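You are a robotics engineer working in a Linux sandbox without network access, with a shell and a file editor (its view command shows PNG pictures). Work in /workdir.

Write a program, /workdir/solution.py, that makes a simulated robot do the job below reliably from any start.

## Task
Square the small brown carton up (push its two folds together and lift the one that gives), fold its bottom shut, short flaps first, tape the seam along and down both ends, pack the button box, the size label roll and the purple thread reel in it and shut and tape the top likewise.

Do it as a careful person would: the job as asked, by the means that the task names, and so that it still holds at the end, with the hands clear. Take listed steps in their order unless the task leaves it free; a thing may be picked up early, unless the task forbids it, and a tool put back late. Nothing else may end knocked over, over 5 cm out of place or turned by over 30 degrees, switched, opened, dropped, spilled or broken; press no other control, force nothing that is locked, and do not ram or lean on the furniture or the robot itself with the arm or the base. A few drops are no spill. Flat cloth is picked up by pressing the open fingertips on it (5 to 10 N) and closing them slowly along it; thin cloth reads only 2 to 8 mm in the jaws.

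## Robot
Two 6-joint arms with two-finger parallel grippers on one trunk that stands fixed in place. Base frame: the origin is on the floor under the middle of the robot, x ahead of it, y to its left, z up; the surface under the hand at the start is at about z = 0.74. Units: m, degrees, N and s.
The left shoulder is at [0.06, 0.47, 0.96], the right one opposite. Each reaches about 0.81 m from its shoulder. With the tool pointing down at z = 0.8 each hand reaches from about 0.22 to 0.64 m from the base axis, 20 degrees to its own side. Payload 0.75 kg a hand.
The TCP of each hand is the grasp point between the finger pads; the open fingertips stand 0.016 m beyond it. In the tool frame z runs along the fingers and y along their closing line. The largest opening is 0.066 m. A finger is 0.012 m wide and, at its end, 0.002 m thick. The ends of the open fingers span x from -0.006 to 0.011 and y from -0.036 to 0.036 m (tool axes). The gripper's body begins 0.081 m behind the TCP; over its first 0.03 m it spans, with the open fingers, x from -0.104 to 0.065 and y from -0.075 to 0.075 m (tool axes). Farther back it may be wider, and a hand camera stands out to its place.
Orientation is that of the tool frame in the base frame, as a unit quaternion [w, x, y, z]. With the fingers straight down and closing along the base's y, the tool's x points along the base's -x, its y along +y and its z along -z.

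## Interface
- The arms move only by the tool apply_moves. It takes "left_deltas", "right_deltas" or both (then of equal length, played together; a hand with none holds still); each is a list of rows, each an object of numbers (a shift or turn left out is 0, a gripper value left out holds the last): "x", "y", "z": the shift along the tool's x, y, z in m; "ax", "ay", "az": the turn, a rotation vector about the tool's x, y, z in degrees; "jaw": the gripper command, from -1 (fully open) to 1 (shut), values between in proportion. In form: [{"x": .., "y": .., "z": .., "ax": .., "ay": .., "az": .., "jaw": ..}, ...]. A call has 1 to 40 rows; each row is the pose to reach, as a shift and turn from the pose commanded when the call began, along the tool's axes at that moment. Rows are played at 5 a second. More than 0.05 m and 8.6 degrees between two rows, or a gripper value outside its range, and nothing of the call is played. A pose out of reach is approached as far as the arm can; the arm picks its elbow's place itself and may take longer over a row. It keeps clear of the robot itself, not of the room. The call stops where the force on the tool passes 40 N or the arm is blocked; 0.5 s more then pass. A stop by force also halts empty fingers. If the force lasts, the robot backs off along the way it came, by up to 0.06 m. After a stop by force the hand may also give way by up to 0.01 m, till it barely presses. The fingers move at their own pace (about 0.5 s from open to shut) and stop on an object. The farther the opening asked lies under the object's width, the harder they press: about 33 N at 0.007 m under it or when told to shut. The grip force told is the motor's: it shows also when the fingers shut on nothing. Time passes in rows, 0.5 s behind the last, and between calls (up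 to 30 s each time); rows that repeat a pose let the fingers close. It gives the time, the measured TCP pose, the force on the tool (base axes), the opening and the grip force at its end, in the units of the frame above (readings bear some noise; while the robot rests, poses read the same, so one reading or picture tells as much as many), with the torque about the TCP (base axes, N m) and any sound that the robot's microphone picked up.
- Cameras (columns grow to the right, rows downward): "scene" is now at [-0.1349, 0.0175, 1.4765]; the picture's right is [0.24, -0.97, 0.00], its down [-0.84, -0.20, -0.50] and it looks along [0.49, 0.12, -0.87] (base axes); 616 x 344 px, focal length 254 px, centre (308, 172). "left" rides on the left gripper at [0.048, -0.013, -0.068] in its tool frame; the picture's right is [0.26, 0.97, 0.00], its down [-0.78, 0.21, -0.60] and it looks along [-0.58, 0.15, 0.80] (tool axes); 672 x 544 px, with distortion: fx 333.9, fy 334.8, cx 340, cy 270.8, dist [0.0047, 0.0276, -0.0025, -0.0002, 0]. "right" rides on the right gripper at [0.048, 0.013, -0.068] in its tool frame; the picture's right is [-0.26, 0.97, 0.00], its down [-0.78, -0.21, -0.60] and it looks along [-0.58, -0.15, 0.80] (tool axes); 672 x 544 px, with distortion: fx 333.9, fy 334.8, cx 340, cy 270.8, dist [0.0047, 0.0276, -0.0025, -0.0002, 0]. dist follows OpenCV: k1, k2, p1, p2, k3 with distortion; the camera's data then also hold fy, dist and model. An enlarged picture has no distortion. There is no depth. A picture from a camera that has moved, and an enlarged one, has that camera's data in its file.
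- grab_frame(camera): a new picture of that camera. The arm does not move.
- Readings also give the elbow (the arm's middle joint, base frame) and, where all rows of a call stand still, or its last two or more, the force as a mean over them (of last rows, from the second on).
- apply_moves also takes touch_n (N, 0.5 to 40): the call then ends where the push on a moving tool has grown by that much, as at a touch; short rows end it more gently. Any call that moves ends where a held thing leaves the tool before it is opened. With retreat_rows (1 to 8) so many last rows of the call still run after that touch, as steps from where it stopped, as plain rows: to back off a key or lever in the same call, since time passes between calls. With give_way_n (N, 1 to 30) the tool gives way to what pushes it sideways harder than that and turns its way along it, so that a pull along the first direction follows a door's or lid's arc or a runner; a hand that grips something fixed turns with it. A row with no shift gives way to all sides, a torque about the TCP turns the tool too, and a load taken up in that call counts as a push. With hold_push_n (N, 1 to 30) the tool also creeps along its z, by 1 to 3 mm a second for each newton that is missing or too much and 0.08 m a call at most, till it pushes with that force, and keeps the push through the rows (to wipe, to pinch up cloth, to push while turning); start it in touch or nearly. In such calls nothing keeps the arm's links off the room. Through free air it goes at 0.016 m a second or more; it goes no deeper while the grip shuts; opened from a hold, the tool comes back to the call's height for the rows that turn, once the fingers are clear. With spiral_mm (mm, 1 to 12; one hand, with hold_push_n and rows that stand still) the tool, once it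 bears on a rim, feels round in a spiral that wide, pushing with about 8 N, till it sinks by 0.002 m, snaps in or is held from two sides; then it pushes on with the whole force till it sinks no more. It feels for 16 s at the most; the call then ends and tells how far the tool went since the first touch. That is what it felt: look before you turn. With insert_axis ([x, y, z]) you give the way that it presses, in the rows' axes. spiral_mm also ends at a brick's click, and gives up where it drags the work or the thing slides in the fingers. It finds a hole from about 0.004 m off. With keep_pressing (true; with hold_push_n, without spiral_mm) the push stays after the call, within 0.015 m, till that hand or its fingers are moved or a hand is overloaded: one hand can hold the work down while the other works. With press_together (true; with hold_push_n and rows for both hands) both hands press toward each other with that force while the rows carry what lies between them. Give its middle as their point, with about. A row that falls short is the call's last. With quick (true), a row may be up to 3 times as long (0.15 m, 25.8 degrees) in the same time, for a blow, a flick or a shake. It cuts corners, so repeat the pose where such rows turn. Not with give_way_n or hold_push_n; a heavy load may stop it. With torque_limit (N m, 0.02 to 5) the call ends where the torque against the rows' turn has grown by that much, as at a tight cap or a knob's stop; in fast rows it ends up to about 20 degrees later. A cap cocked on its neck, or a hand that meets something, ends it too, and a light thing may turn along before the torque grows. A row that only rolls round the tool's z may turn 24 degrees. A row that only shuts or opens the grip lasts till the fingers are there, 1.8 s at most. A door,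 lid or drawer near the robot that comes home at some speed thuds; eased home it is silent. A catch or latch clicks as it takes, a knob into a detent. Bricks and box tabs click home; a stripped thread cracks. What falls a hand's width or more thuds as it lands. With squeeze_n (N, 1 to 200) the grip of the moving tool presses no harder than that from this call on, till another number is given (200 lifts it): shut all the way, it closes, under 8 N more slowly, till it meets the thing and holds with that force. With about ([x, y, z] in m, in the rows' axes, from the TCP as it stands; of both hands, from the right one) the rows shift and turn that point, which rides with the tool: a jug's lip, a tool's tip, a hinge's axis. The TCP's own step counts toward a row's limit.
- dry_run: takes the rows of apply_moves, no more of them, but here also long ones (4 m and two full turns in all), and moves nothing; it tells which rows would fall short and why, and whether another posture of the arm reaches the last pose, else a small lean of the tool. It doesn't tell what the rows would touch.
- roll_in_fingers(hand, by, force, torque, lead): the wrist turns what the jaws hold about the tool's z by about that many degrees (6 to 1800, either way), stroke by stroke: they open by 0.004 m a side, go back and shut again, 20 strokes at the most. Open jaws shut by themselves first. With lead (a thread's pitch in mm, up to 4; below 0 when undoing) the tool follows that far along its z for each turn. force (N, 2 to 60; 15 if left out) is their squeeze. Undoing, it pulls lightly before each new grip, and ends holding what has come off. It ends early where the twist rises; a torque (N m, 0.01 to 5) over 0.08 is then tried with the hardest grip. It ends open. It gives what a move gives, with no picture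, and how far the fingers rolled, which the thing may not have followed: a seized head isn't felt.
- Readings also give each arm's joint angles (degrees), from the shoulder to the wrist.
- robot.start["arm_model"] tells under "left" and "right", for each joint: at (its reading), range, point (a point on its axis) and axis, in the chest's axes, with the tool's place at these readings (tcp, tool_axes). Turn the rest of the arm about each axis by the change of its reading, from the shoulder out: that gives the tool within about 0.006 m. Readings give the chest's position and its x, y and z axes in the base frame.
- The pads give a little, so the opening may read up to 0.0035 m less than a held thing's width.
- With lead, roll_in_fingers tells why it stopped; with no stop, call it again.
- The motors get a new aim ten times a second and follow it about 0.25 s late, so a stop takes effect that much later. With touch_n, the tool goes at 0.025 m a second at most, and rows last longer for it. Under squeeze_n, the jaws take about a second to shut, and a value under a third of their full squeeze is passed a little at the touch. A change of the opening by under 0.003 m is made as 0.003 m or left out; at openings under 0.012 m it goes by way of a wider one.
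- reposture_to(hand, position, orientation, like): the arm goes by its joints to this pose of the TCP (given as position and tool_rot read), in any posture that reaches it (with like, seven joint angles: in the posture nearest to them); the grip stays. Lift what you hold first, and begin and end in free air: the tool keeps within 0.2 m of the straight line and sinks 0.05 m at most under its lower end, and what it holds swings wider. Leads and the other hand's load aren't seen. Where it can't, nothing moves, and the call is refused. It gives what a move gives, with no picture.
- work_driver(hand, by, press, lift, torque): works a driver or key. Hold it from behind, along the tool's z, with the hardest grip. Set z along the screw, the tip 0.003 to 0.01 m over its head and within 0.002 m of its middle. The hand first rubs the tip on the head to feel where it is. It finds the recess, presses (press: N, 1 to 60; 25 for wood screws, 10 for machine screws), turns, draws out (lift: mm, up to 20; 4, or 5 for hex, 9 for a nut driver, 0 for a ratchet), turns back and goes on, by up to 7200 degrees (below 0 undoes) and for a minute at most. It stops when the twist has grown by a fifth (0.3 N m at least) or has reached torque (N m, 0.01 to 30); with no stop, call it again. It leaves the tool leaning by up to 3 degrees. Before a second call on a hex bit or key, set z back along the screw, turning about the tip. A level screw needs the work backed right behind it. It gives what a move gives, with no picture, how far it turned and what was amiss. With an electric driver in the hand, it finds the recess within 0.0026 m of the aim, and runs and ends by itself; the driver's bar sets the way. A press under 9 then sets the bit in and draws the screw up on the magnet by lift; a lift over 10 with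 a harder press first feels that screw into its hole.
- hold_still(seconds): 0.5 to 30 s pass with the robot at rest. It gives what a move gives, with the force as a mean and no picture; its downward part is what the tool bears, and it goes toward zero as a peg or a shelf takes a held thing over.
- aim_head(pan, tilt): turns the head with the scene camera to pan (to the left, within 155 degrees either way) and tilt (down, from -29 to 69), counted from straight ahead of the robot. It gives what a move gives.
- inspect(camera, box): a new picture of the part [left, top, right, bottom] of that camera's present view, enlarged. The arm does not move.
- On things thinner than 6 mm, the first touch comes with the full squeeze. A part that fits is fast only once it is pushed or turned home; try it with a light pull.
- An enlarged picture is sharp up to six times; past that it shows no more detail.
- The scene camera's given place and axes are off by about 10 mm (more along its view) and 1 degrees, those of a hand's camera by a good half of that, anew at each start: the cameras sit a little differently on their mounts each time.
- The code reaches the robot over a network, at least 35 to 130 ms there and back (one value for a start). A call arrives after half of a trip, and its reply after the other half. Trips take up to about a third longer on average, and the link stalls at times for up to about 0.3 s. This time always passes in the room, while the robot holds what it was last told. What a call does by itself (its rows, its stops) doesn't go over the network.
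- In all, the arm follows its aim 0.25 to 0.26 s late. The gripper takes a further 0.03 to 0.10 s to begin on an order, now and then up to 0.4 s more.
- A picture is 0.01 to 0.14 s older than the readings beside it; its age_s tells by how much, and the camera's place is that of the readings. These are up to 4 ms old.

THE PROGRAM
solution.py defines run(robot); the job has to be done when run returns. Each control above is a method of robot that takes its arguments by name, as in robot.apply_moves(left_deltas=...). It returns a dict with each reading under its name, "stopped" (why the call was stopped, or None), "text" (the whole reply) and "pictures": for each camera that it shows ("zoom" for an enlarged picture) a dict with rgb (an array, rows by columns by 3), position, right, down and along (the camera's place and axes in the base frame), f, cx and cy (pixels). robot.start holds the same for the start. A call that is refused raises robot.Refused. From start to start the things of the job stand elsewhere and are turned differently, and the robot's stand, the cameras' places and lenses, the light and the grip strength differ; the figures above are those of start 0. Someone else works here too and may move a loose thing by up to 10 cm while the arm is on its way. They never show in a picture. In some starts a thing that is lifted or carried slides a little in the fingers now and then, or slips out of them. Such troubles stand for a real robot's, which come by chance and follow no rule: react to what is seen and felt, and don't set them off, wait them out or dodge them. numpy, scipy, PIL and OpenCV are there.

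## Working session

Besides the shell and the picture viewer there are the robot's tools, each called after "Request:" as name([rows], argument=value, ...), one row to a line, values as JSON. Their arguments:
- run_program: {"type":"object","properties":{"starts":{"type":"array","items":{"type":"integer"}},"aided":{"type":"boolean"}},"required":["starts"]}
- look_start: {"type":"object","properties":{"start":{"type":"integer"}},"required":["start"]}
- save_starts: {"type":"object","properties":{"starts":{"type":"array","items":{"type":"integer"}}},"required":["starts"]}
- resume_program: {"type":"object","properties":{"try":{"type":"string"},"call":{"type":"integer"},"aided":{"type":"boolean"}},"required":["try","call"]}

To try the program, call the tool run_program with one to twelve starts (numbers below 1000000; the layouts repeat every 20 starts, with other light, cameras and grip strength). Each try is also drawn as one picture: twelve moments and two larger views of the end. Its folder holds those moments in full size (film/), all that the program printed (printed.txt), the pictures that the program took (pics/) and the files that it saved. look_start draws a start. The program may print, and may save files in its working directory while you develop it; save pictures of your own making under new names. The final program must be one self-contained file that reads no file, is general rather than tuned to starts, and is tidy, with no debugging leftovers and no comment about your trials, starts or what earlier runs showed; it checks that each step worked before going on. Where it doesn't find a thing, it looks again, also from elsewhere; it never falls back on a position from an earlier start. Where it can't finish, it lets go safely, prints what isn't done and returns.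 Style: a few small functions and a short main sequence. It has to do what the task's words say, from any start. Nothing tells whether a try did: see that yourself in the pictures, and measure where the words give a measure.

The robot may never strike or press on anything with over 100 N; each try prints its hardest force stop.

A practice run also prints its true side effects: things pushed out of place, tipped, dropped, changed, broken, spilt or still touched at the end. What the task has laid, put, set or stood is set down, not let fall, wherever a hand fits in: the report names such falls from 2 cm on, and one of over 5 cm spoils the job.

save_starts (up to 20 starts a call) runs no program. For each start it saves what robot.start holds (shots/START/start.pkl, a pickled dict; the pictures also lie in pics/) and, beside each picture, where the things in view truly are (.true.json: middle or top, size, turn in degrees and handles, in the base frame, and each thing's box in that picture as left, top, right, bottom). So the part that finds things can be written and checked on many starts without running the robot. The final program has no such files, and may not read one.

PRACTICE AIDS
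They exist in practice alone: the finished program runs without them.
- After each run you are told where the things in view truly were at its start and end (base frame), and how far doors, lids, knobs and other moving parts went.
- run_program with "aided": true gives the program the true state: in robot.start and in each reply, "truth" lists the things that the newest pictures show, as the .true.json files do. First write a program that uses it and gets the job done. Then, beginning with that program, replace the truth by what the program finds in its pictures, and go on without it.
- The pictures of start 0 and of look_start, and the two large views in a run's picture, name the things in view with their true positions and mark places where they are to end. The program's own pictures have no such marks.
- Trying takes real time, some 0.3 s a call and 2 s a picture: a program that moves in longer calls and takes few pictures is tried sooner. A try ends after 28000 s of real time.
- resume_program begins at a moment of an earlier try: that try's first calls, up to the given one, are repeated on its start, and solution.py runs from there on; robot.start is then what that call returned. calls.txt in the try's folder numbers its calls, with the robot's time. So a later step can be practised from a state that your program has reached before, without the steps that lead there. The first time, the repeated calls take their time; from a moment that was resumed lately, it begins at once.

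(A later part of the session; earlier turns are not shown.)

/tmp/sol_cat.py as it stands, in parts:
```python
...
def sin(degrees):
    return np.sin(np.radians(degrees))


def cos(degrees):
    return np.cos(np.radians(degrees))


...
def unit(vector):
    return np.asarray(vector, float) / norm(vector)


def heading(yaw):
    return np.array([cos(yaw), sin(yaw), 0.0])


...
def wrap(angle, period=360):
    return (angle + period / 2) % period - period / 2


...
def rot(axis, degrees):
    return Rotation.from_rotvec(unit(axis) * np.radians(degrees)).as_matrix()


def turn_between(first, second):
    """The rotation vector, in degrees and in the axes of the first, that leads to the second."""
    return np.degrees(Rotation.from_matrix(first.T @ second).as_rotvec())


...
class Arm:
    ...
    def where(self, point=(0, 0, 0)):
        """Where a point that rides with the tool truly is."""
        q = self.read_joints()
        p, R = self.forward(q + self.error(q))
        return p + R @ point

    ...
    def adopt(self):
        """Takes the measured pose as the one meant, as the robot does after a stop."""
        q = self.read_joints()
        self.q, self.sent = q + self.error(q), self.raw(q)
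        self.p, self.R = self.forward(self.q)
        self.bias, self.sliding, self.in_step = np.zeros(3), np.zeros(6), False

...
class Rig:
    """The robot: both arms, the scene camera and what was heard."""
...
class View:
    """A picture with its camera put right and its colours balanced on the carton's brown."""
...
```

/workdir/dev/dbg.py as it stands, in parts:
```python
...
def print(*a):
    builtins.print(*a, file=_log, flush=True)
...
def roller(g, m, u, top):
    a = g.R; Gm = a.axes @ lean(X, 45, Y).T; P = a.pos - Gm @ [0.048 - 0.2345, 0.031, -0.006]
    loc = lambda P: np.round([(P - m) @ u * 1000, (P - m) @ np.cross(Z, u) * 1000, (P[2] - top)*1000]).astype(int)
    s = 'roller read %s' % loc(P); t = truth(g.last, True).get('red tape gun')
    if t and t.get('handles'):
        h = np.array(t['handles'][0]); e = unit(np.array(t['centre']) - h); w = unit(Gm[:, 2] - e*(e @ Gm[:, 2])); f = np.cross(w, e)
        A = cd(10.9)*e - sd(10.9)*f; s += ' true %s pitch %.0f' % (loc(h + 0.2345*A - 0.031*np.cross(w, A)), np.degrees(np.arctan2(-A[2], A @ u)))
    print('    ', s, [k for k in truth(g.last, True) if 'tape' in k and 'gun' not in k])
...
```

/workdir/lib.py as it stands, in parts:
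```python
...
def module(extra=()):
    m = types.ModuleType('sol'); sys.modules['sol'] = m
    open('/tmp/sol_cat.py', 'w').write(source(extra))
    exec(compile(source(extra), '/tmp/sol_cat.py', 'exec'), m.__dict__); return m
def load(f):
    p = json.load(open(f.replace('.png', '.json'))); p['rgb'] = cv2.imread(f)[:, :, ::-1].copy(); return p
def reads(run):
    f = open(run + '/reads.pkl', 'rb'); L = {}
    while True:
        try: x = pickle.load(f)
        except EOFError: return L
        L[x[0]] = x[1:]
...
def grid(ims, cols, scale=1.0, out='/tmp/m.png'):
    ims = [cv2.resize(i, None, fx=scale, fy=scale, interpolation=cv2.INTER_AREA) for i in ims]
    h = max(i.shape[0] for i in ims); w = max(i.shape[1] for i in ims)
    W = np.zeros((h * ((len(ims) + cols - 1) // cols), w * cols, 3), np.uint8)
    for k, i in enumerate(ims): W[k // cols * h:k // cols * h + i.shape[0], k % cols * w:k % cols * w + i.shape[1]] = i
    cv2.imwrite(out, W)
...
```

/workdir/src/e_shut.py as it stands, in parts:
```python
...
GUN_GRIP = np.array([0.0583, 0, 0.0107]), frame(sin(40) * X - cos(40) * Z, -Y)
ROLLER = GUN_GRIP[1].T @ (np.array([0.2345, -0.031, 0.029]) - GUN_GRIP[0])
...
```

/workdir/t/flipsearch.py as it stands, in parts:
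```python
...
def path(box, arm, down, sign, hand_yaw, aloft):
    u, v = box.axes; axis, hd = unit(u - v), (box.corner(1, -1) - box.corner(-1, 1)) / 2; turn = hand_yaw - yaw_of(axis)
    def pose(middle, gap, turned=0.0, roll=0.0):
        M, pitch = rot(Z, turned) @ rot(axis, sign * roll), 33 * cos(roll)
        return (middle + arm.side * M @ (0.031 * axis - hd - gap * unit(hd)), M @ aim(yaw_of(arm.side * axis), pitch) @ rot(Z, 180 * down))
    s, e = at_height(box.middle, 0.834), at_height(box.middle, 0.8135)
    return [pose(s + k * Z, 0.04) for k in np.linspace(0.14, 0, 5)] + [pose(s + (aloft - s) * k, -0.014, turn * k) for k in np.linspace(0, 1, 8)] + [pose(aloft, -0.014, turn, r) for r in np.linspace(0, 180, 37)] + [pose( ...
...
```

View /tmp/m.png

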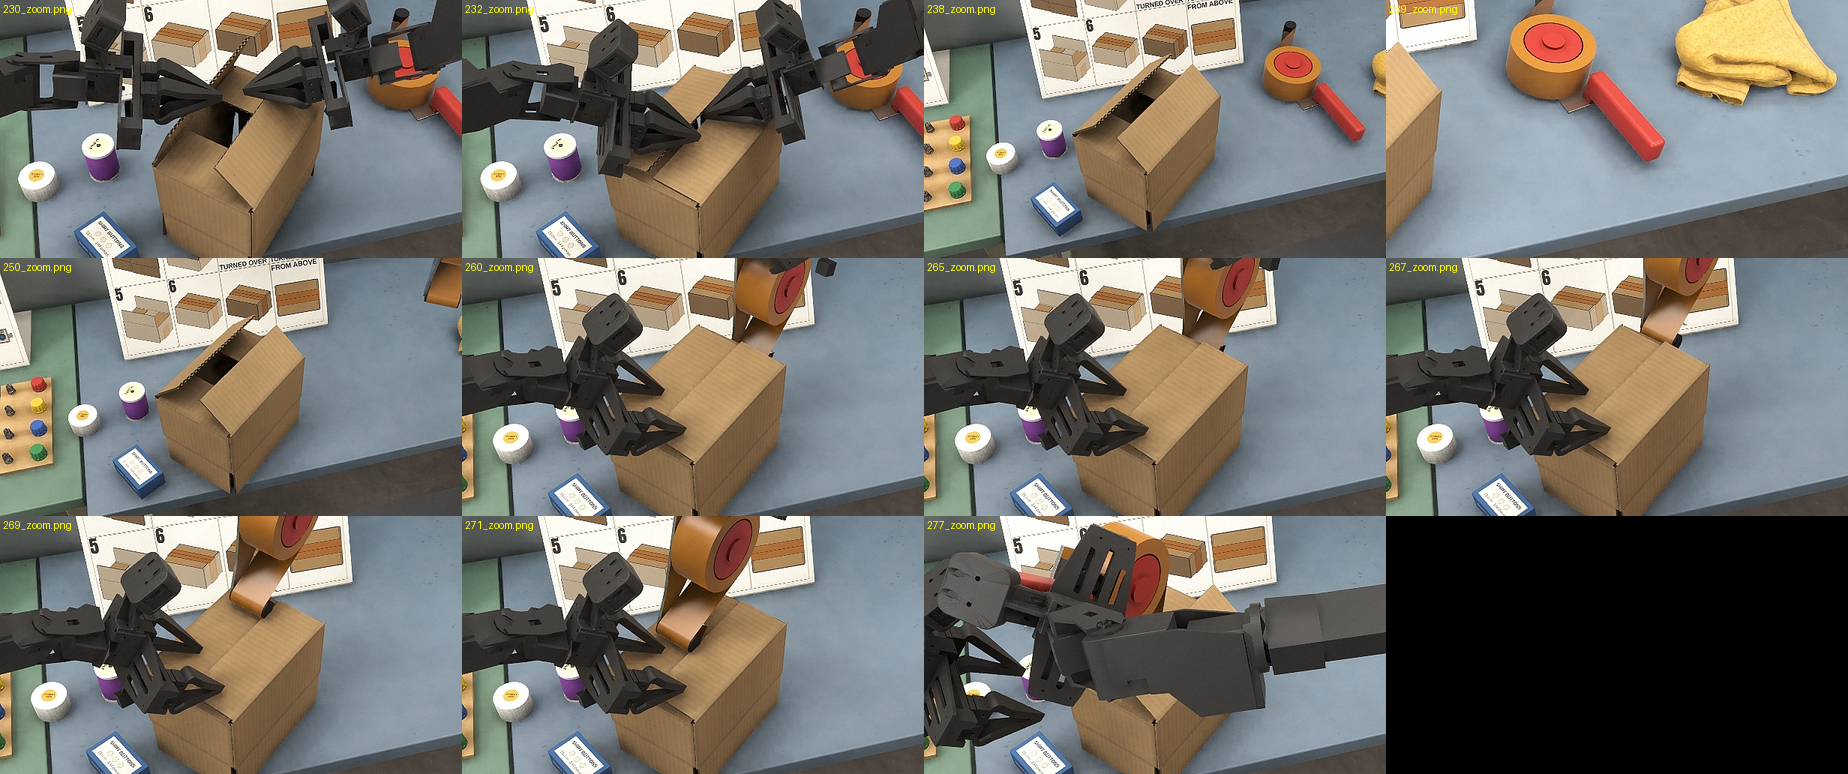

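```bash
cd /workdir && cat lib.py; cat > t/gun.py <<'EOF'
import sys; sys.path.insert(0,'/workdir'); from lib import *
import pickle,glob
d=sorted(glob.glob('/workdir/runs/%s*'%sys.argv[1]))[-1]
f=open(d+'/reads.pkl','rb'); R=[]
while True:
    try: R.append(pickle.load(f))
    except EOFError: break
old=None
for n,r,T,*_ in R:
    g=[t for t in (r.get('truth') or []) if 'gun' in t['name'] or 'tape' in t['name']]
    if g and g!=old: print(n,g); old=g
EOF
python3 t/gun.py 058 | cut -c1-420 | sed -n '1p;6,30p'; grep -n "def roller" -A14 dev/*.py | head -40
```

```text
"""offline helpers: loads src/*.py as one module"""
import glob, json, pickle, numpy as np, cv2, types, sys
def source(extra=()):
    return '\n'.join(open(f).read() for f in sorted(glob.glob('/workdir/src/*.py')) + list(extra))
def module(extra=()):
    m = types.ModuleType('sol'); sys.modules['sol'] = m
    open('/tmp/sol_cat.py', 'w').write(source(extra))
    exec(compile(source(extra), '/tmp/sol_cat.py', 'exec'), m.__dict__); return m
def load(f):
    p = json.load(open(f.replace('.png', '.json'))); p['rgb'] = cv2.imread(f)[:, :, ::-1].copy(); return p
def reads(run):
    f = open(run + '/reads.pkl', 'rb'); L = {}
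    while True:
        try: x = pickle.load(f)
        except EOFError: return L
        L[x[0]] = x[1:]
def draw(view, solids, colour=(0, 255, 0), im=None):
    im = np.ascontiguousarray(np.asarray(view.picture['rgb'])[:, :, ::-1]) if im is None else im
    for s in solids: cv2.polylines(im, [cv2.convexHull((16 * view.project(s)).astype(np.int32))], True, colour, 1, cv2.LINE_AA, 4)
    return im
def grid(ims, cols, scale=1.0, out='/tmp/m.png'):
    ims = [cv2.resize(i, None, fx=scale, fy=scale, interpolation=cv2.INTER_AREA) for i in ims]
    h = max(i.shape[0] for i in ims); w = max(i.shape[1] for i in ims)
    W = np.zeros((h * ((len(ims) + cols - 1) // cols), w * cols, 3), np.uint8)
    for k, i in enumerate(ims): W[k // cols * h:k // cols * h + i.shape[0], k % cols * w:k % cols * w + i.shape[1]] = i
    cv2.imwrite(out, W)
np.set_printoptions(suppress=True, linewidth=200, precision=4)
185 [{'name': 'red tape gun', 'centre': [0.527, -0.456, 0.769], 'size': [0.307, 0.125, 0.058], 'yaw': 10.0, 'tilt': 0, 'foot_top_z': [0.74, 0.798], 'handles': [[0.438, -0.489, 0.769]]}]
210 [{'name': 'red tape gun', 'centre': [0.434, -0.472, 1.099], 'size': [0.307, 0.125, 0.058], 'yaw': -27.0, 'tilt': 92, 'foot_top_z': [0.932, 1.265], 'handles': [[0.386, -0.446, 1.177]]}]
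211 [{'name': 'red tape gun', 'centre': [0.434, -0.472, 1.1], 'size': [0.307, 0.125, 0.058], 'yaw': -27.0, 'tilt': 92, 'foot_top_z': [0.934, 1.267], 'handles': [[0.386, -0.446, 1.179]]}]
212 [{'name': 'red tape gun', 'centre': [0.434, -0.472, 1.101], 'size': [0.307, 0.125, 0.058], 'yaw': -27.0, 'tilt': 92, 'foot_top_z': [0.934, 1.267], 'handles': [[0.386, -0.446, 1.179]]}]
214 [{'name': 'red tape gun', 'centre': [0.434, -0.472, 1.101], 'size': [0.307, 0.125, 0.058], 'yaw': -27.0, 'tilt': 92, 'foot_top_z': [0.935, 1.267], 'handles': [[0.386, -0.446, 1.179]]}]
215 [{'name': 'red tape gun', 'centre': [0.434, -0.472, 1.101], 'size': [0.307, 0.125, 0.058], 'yaw': -27.0, 'tilt': 92, 'foot_top_z': [0.935, 1.268], 'handles': [[0.386, -0.446, 1.179]]}]
216 [{'name': 'red tape gun', 'centre': [0.434, -0.472, 1.102], 'size': [0.307, 0.125, 0.058], 'yaw': -27.0, 'tilt': 92, 'foot_top_z': [0.936, 1.269], 'handles': [[0.385, -0.447, 1.18]]}]
217 [{'name': 'red tape gun', 'centre': [0.502, -0.227, 1.091], 'size': [0.307, 0.125, 0.058], 'yaw': -48.0, 'tilt': 90, 'foot_top_z': [0.929, 1.252], 'handles': [[0.48, -0.203, 1.18]]}]
218 [{'name': 'red tape gun', 'centre': [0.511, -0.241, 0.992], 'size': [0.307, 0.125, 0.058], 'yaw': -43.0, 'tilt': 90, 'foot_top_z': [0.834, 1.15], 'handles': [[0.494, -0.223, 1.084]]}]
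220 [{'name': 'red tape gun', 'centre': [0.517, -0.238, 1.0], 'size': [0.307, 0.125, 0.058], 'yaw': -47.0, 'tilt': 90, 'foot_top_z': [0.842, 1.158], 'handles': [[0.5, -0.22, 1.092]]}]
221 [{'name': 'red tape gun', 'centre': [0.521, -0.236, 1.005], 'size': [0.307, 0.125, 0.058], 'yaw': -47.0, 'tilt': 90, 'foot_top_z': [0.847, 1.163], 'handles': [[0.505, -0.218, 1.097]]}]
222 [{'name': 'red tape gun', 'centre': [0.522, -0.236, 1.007], 'size': [0.307, 0.125, 0.058], 'yaw': -49.0, 'tilt': 90, 'foot_top_z': [0.849, 1.165], 'handles': [[0.506, -0.217, 1.099]]}]
223 [{'name': 'red tape gun', 'centre': [0.508, -0.22, 1.009], 'size': [0.307, 0.125, 0.058], 'yaw': -48.0, 'tilt': 90, 'foot_top_z': [0.848, 1.169], 'handles': [[0.488, -0.197, 1.099]]}]
225 [{'name': 'red tape gun', 'centre': [0.512, -0.222, 1.044], 'size': [0.307, 0.125, 0.058], 'yaw': -42.0, 'tilt': 91, 'foot_top_z': [0.885, 1.203], 'handles': [[0.494, -0.203, 1.136]]}]
227 [{'name': 'red tape gun', 'centre': [0.493, -0.198, 1.058], 'size': [0.307, 0.125, 0.058], 'yaw': 47.0, 'tilt': 92, 'foot_top_z': [0.903, 1.212], 'handles': [[0.48, -0.187, 1.151]]}]
228 [{'name': 'red tape gun', 'centre': [0.493, -0.198, 1.058], 'size': [0.307, 0.125, 0.058], 'yaw': 48.0, 'tilt': 92, 'foot_top_z': [0.903, 1.212], 'handles': [[0.48, -0.187, 1.151]]}]
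229 [{'name': 'red tape gun', 'centre': [0.46, -0.159, 1.049], 'size': [0.307, 0.125, 0.058], 'yaw': 113.0, 'tilt': 92, 'foot_top_z': [0.887, 1.211], 'handles': [[0.455, -0.158, 1.144]]}]
231 [{'name': 'red tape gun', 'centre': [0.46, -0.158, 1.051], 'size': [0.307, 0.125, 0.058], 'yaw': 112.0, 'tilt': 93, 'foot_top_z': [0.888, 1.213], 'handles': [[0.454, -0.158, 1.146]]}]
232 [{'name': 'red tape gun', 'centre': [0.459, -0.158, 1.051], 'size': [0.307, 0.125, 0.058], 'yaw': 112.0, 'tilt': 93, 'foot_top_z': [0.888, 1.213], 'handles': [[0.454, -0.158, 1.146]]}]
233 [{'name': 'red tape gun', 'centre': [0.401, -0.086, 1.064], 'size': [0.307, 0.125, 0.058], 'yaw': -45.0, 'tilt': 92, 'foot_top_z': [0.898, 1.229], 'handles': [[0.359, -0.043, 1.138]]}]
234 [{'name': 'red tape gun', 'centre': [0.372, -0.057, 1.051], 'size': [0.307, 0.125, 0.058], 'yaw': -50.0, 'tilt': 89, 'foot_top_z': [0.899, 1.203], 'handles': [[0.32, 0.004, 1.104]]}]
236 [{'name': 'red tape gun', 'centre': [0.427, -0.116, 1.057], 'size': [0.307, 0.125, 0.058], 'yaw': -63.0, 'tilt': 88, 'foot_top_z': [0.912, 1.202], 'handles': [[0.388, -0.042, 1.101]]}]
237 [{'name': 'red tape gun', 'centre': [0.427, -0.116, 1.057], 'size': [0.307, 0.125, 0.058], 'yaw': -63.0, 'tilt': 88, 'foot_top_z': [0.911, 1.202], 'handles': [[0.388, -0.041, 1.101]]}]
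dev/dbg.py:182:def roller(g, m, u, top):
dev/dbg.py-183-    a = g.R; Gm = a.axes @ lean(X, 45, Y).T; P = a.pos - Gm @ [0.048 - 0.2345, 0.031, -0.006]
dev/dbg.py-184-    loc = lambda P: np.round([(P - m) @ u * 1000, (P - m) @ np.cross(Z, u) * 1000, (P[2] - top)*1000]).astype(int)
dev/dbg.py-185-    s = 'roller read %s' % loc(P); t = truth(g.last, True).get('red tape gun')
dev/dbg.py-186-    if t and t.get('handles'):
dev/dbg.py-187-        h = np.array(t['handles'][0]); e = unit(np.array(t['centre']) - h); w = unit(Gm[:, 2] - e*(e @ Gm[:, 2])); f = np.cross(w, e)
dev/dbg.py-188-        A = cd(10.9)*e - sd(10.9)*f; s += ' true %s pitch %.0f' % (loc(h + 0.2345*A - 0.031*np.cross(w, A)), np.degrees(np.arctan2(-A[2], A @ u)))
dev/dbg.py-189-    print('    ', s, [k for k in truth(g.last, True) if 'tape' in k and 'gun' not in k])
dev/dbg.py-190-TF = (np.array([0.048 - 0.2345, 0.031, -0.006]), lean(X, 40, -Y))
dev/dbg.py:191:def roller2(g, m, u, top, T=TF):
dev/dbg.py-192-    a = g.R; Gm = a.axes @ T[1].T; P = a.pos - Gm @ T[0]
dev/dbg.py-193-    loc = lambda P: np.round([(P - m) @ u * 1000, (P - m) @ np.cross(Z, u) * 1000, (P[2] - top)*1000]).astype(int)
dev/dbg.py-194-    s = 'roller read %s' % loc(P); t = truth(g.last, True).get('red tape gun'); Q = P
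dev/dbg.py-195-    if t and t.get('handles'):
dev/dbg.py-196-        h = np.array(t['handles'][0]); e = unit(np.array(t['centre']) - h); w = unit(Gm[:, 2] - e*(e @ Gm[:, 2])); f = np.cross(w, e)
dev/dbg.py-197-        A = cd(10.9)*e - sd(10.9)*f; Q = h + 0.2345*A - 0.031*np.cross(w, A); s += ' true %s pitch %.0f' % (loc(Q), np.degrees(np.arctan2(-A[2], A @ u)))
dev/dbg.py-198-    print('    ', s, [k for k in truth(g.last, True) if 'tape' in k and 'gun' not in k])
dev/dbg.py-199-    return Q
dev/dbg.py-200-def tube(g):
dev/dbg.py-201-    t = truth(g.last); c = np.array(t['c']['centre']); b = np.array(t['c back wall']['centre']); th = t['c left wall']['now']
dev/dbg.py-202-    u = rot(Z, t['c']['yaw']) @ X; v = np.cross(Z, u); v = v * np.sign(v @ (b - c))
dev/dbg.py-203-    return c + 0.0663*(cd(th)*u + sd(th)*v), u, v
```

```bash
cd /workdir && cat > t/gun.py <<'EOF'
"""true roller vs estimated: python3 t/gun.py RUN first last"""
import sys; sys.path.insert(0,'/workdir'); from lib import *
S=module(); globals().update({k:v for k,v in vars(S).items() if not k.startswith('__')})
d=sorted(glob.glob('/workdir/runs/%s*'%sys.argv[1]))[-1]; L=reads(d)
class Rb: pass
for n,(r,T,name,ce,cg,lo,ro) in L.items():
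    if not int(sys.argv[2])<=n<=int(sys.argv[3]) or 'right_position' not in r: continue
    g=[t for t in (r.get('truth') or []) if t['name']=='red tape gun']
    if not g: continue
    g=g[0]; rb=Rb(); rb.start=dict(r,pictures={'scene':None}); rig=Rig(rb); a=rig.right; a.offsets=ro; a.adopt()
    c=np.array(T['c']['centre']); b=np.array(T['c back wall']['centre']); m=(c+b)/2; m[2]=T['c']['foot_top_z'][1]; yaw=wrap(T['c']['yaw']+33,180)-33
    loc=lambda P: np.round(1000*(P-m)@rot(Z,yaw)).astype(int)
    Gm=a.R@GUN_GRIP[1].T; h=np.array(g['handles'][0]); e=unit(np.array(g['centre'])-h); w=unit(Gm[:,2]-e*(e@Gm[:,2])); f=np.cross(w,e)
    A=cos(10.9)*e-sin(10.9)*f; Q=h+0.2345*A-0.031*np.cross(w,A); H=a.p+a.R@(GUN_GRIP[1].T@(np.array([0,0,.029])-GUN_GRIP[0]))
    Gt=np.column_stack([A,np.cross(w,A),w])
    print(n,'est',loc(a.where(ROLLER)),'true',loc(Q),'diff(gun axes)',np.round(1000*(Q-a.where(ROLLER))@Gm),'handle',np.round(1000*(h-H)@Gm),'turn',turn_between(Gm,Gt).round(1),'pitch %.0f'%np.degrees(np.arctan2(-A[2],A@heading(yaw))),'q',np.round(a.q))
EOF
python3 t/gun.py 058 204 237
```

```text
204 est [ 446  -26 -141] true [ 448  -27 -133] diff(gun axes) [ 0. -2.  7.] handle [ 1. -1.  4.] turn [ 0.2 -0.9 -0.3] pitch 0 q [ -6.  29. 131. 149.  20.  17.]
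205 est [ 447  -23 -137] true [ 448  -27 -133] diff(gun axes) [-3. -3.  3.] handle [-3. -0.  0.] turn [ 0.2 -0.8 -0.5] pitch 0 q [ -6.  28. 130. 148.  19.  18.]
206 est [ 446  -21 -135] true [ 447  -27 -133] diff(gun axes) [-5. -4.  2.] handle [-5.  1. -1.] turn [ 0.1 -0.8 -1. ] pitch 0 q [ -6.  28. 130. 147.  19.  18.]
207 est [446 -26 -65] true [444 -29 -70] diff(gun axes) [-4.  0. -5.] handle [-3.  2.  2.] turn [-0.4  2.  -0.4] pitch 7 q [ -6.  14. 131. 101.  10.  66.]
208 est [179 -86  26] true [186 -74  38] diff(gun axes) [ -9.  -8. -13.] handle [-8. -5.  0.] turn [-0.6  3.3 -0.7] pitch 123 q [-16. -10. 121.  67.  45. -44.]
209 est [ 303 -209   38] true [ 295 -195   48] diff(gun axes) [-10.   1. -16.] handle [-10.  -0.  -1.] turn [-0.7  3.8  0.3] pitch 68 q [ -21.  -23.  116.   50.   64. -103.]
211 est [ 305 -209   40] true [ 296 -197   50] diff(gun axes) [-11.  -1. -14.] handle [-11.   0.  -1.] turn [-0.6  3.3 -0.2] pitch 68 q [ -21.  -23.  116.   50.   64. -103.]
212 est [ 305 -209   40] true [ 297 -197   50] diff(gun axes) [-11.   1. -14.] handle [-11.   0.  -1.] turn [-0.6  3.3  0.2] pitch 68 q [ -21.  -23.  116.   50.   64. -103.]
213 est [ 305 -209   40] true [ 297 -197   50] diff(gun axes) [-11.   1. -14.] handle [-11.   0.  -1.] turn [-0.6  3.3  0.2] pitch 68 q [ -21.  -23.  116.   50.   64. -103.]
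214 est [ 305 -209   41] true [ 297 -197   50] diff(gun axes) [-11.   0. -14.] handle [-10.   0.  -1.] turn [-0.6  3.3  0.1] pitch 68 q [ -21.  -23.  116.   50.   64. -103.]
215 est [ 305 -209   41] true [ 297 -197   50] diff(gun axes) [-11.   0. -14.] handle [-10.   0.  -1.] turn [-0.6  3.3  0.1] pitch 68 q [ -21.  -23.  116.   50.   64. -103.]
216 est [ 306 -209   42] true [ 297 -194   52] diff(gun axes) [-11.  -0. -16.] handle [-11.  -0.   0.] turn [-0.8  4.1  0. ] pitch 68 q [ -21.  -23.  116.   50.   64. -103.]
217 est [122  -7  33] true [117   5  42] diff(gun axes) [-10.  -4. -11.] handle [-10.  -3.  -0.] turn [-0.5  2.8 -0.1] pitch 81 q [ 30.  -1.  92.   3.  41. -16.]
218 est [124  -8 -63] true [120   4 -54] diff(gun axes) [-10.  -3. -12.] handle [-10.  -2.  -1.] turn [-0.5  2.7 -0.3] pitch 86 q [ 26.   3. 106.  19.  25. -30.]
220 est [125  -3 -55] true [122  10 -46] diff(gun axes) [-10.  -2. -13.] handle [-9. -2. -0.] turn [-0.6  3.2 -0.1] pitch 86 q [ 26.   3. 103.  17.  27. -29.]
221 est [127   1 -50] true [122  13 -41] diff(gun axes) [-10.  -4. -12.] handle [-10.  -2.  -1.] turn [-0.5  2.7 -0.6] pitch 86 q [ 26.   4. 102.  17.  28. -28.]
222 est [128   2 -48] true [124  14 -39] diff(gun axes) [-10.  -3. -11.] handle [-10.  -3.  -1.] turn [-0.5  2.4 -0.1] pitch 86 q [ 26.   4. 101.  16.  29. -27.]
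223 est [111   1 -48] true [112  14 -40] diff(gun axes) [ -9.   2. -12.] handle [-9. -4. -1.] turn [-0.6  2.8  1.5] pitch 82 q [ 30.   3. 103.   6.  27. -17.]
225 est [108   3 -12] true [110  17  -4] diff(gun axes) [ -9.   2. -14.] handle [-9. -5. -0.] turn [-0.7  3.5  1.8] pitch 85 q [ 28.   2.  96.  11.  35. -20.]
227 est [64  6  8] true [65 21 15] diff(gun axes) [ -8.   0. -14.] handle [-8. -6.  1.] turn [-0.8  3.8  1.5] pitch 91 q [ 30.   1.  94.  14.  38. -17.]
229 est [-6  6  8] true [-5 21 15] diff(gun axes) [ -8.  -0. -14.] handle [-8. -6.  1.] turn [-0.8  3.9  1.4] pitch 99 q [ 35.   1.  97.  18.  36. -11.]
231 est [-8  7 10] true [-6 24 17] diff(gun axes) [ -8.   0. -17.] handle [-8. -6.  1.] turn [-0.9  4.5  1.6] pitch 99 q [ 35.   1.  97.  18.  36. -11.]
232 est [-8  7 10] true [-8 22 17] diff(gun axes) [ -8.  -1. -15.] handle [-8. -6.  1.] turn [-0.8  4.   1.2] pitch 99 q [ 35.   1.  97.  18.  36. -11.]
233 est [-2 17  9] true [-7 24 15] diff(gun axes) [-7. -2. -7.] handle [-7. -1. -1.] turn [-0.3  1.6 -0.1] pitch 62 q [ 65.   7.  92. -52.  48.  35.]
234 est [ 0 10 13] true [-5 14 16] diff(gun axes) [-6. -1. -5.] handle [-6. -1. -1.] turn [-0.2  0.9  0.1] pitch 44 q [ 75.  17.  87. -65.  63.  37.]
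236 est [78 15 21] true [81 11 28] diff(gun axes) [-2.  7.  3.] handle [-3. -4. -3.] turn [ 0.3 -1.6  2.8] pitch 39 q [ 67.  17.  87. -66.  65.  36.]
237 est [77 15 21] true [81 11 29] diff(gun axes) [-2.  8.  4.] handle [-3. -4. -4.] turn [ 0.4 -2.   3. ] pitch 39 q [ 67.  17.  87. -66.  65.  36.]
```

```bash
cd /workdir
cat > t/gunv.py <<'EOF'
import sys; sys.path.insert(0,'/workdir'); from lib import *
S=module(); globals().update({k:v for k,v in vars(S).items() if not k.startswith('__')})
d='/workdir/runs/058_start6'; L=reads(d); ims=[]
for f,n in (('250',210),('269',228),('271',230)):
    r,T,name,ce,cg,lo,ro=L[n]; v=View(load(d+'/pics/%s_zoom.png'%f),ce,cg)
    im=np.ascontiguousarray(v.picture['rgb'][:,:,::-1]); m=im.copy()//3; m[v.tape]=(0,128,255); m[v.masks['red']]=(0,0,255); m[v.card&~v.tape]=(90,120,140); m[v.robot]=(80,0,0)
    ims+=[im,m]
grid(ims,2,1.3)
EOF
python3 t/gunv.py; ls runs/058_start6/pics | tr '\n' ' '
```

```text
223_zoom.json 223_zoom.png 230_zoom.json 230_zoom.png 232_zoom.json 232_zoom.png 238_zoom.json 238_zoom.png 239_zoom.json 239_zoom.png 250_zoom.json 250_zoom.png 260_zoom.json 260_zoom.png 265_zoom.json 265_zoom.png 267_zoom.json 267_zoom.png 269_zoom.json 269_zoom.png 271_zoom.json 271_zoom.png 277_zoom.json 277_zoom.png 
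```

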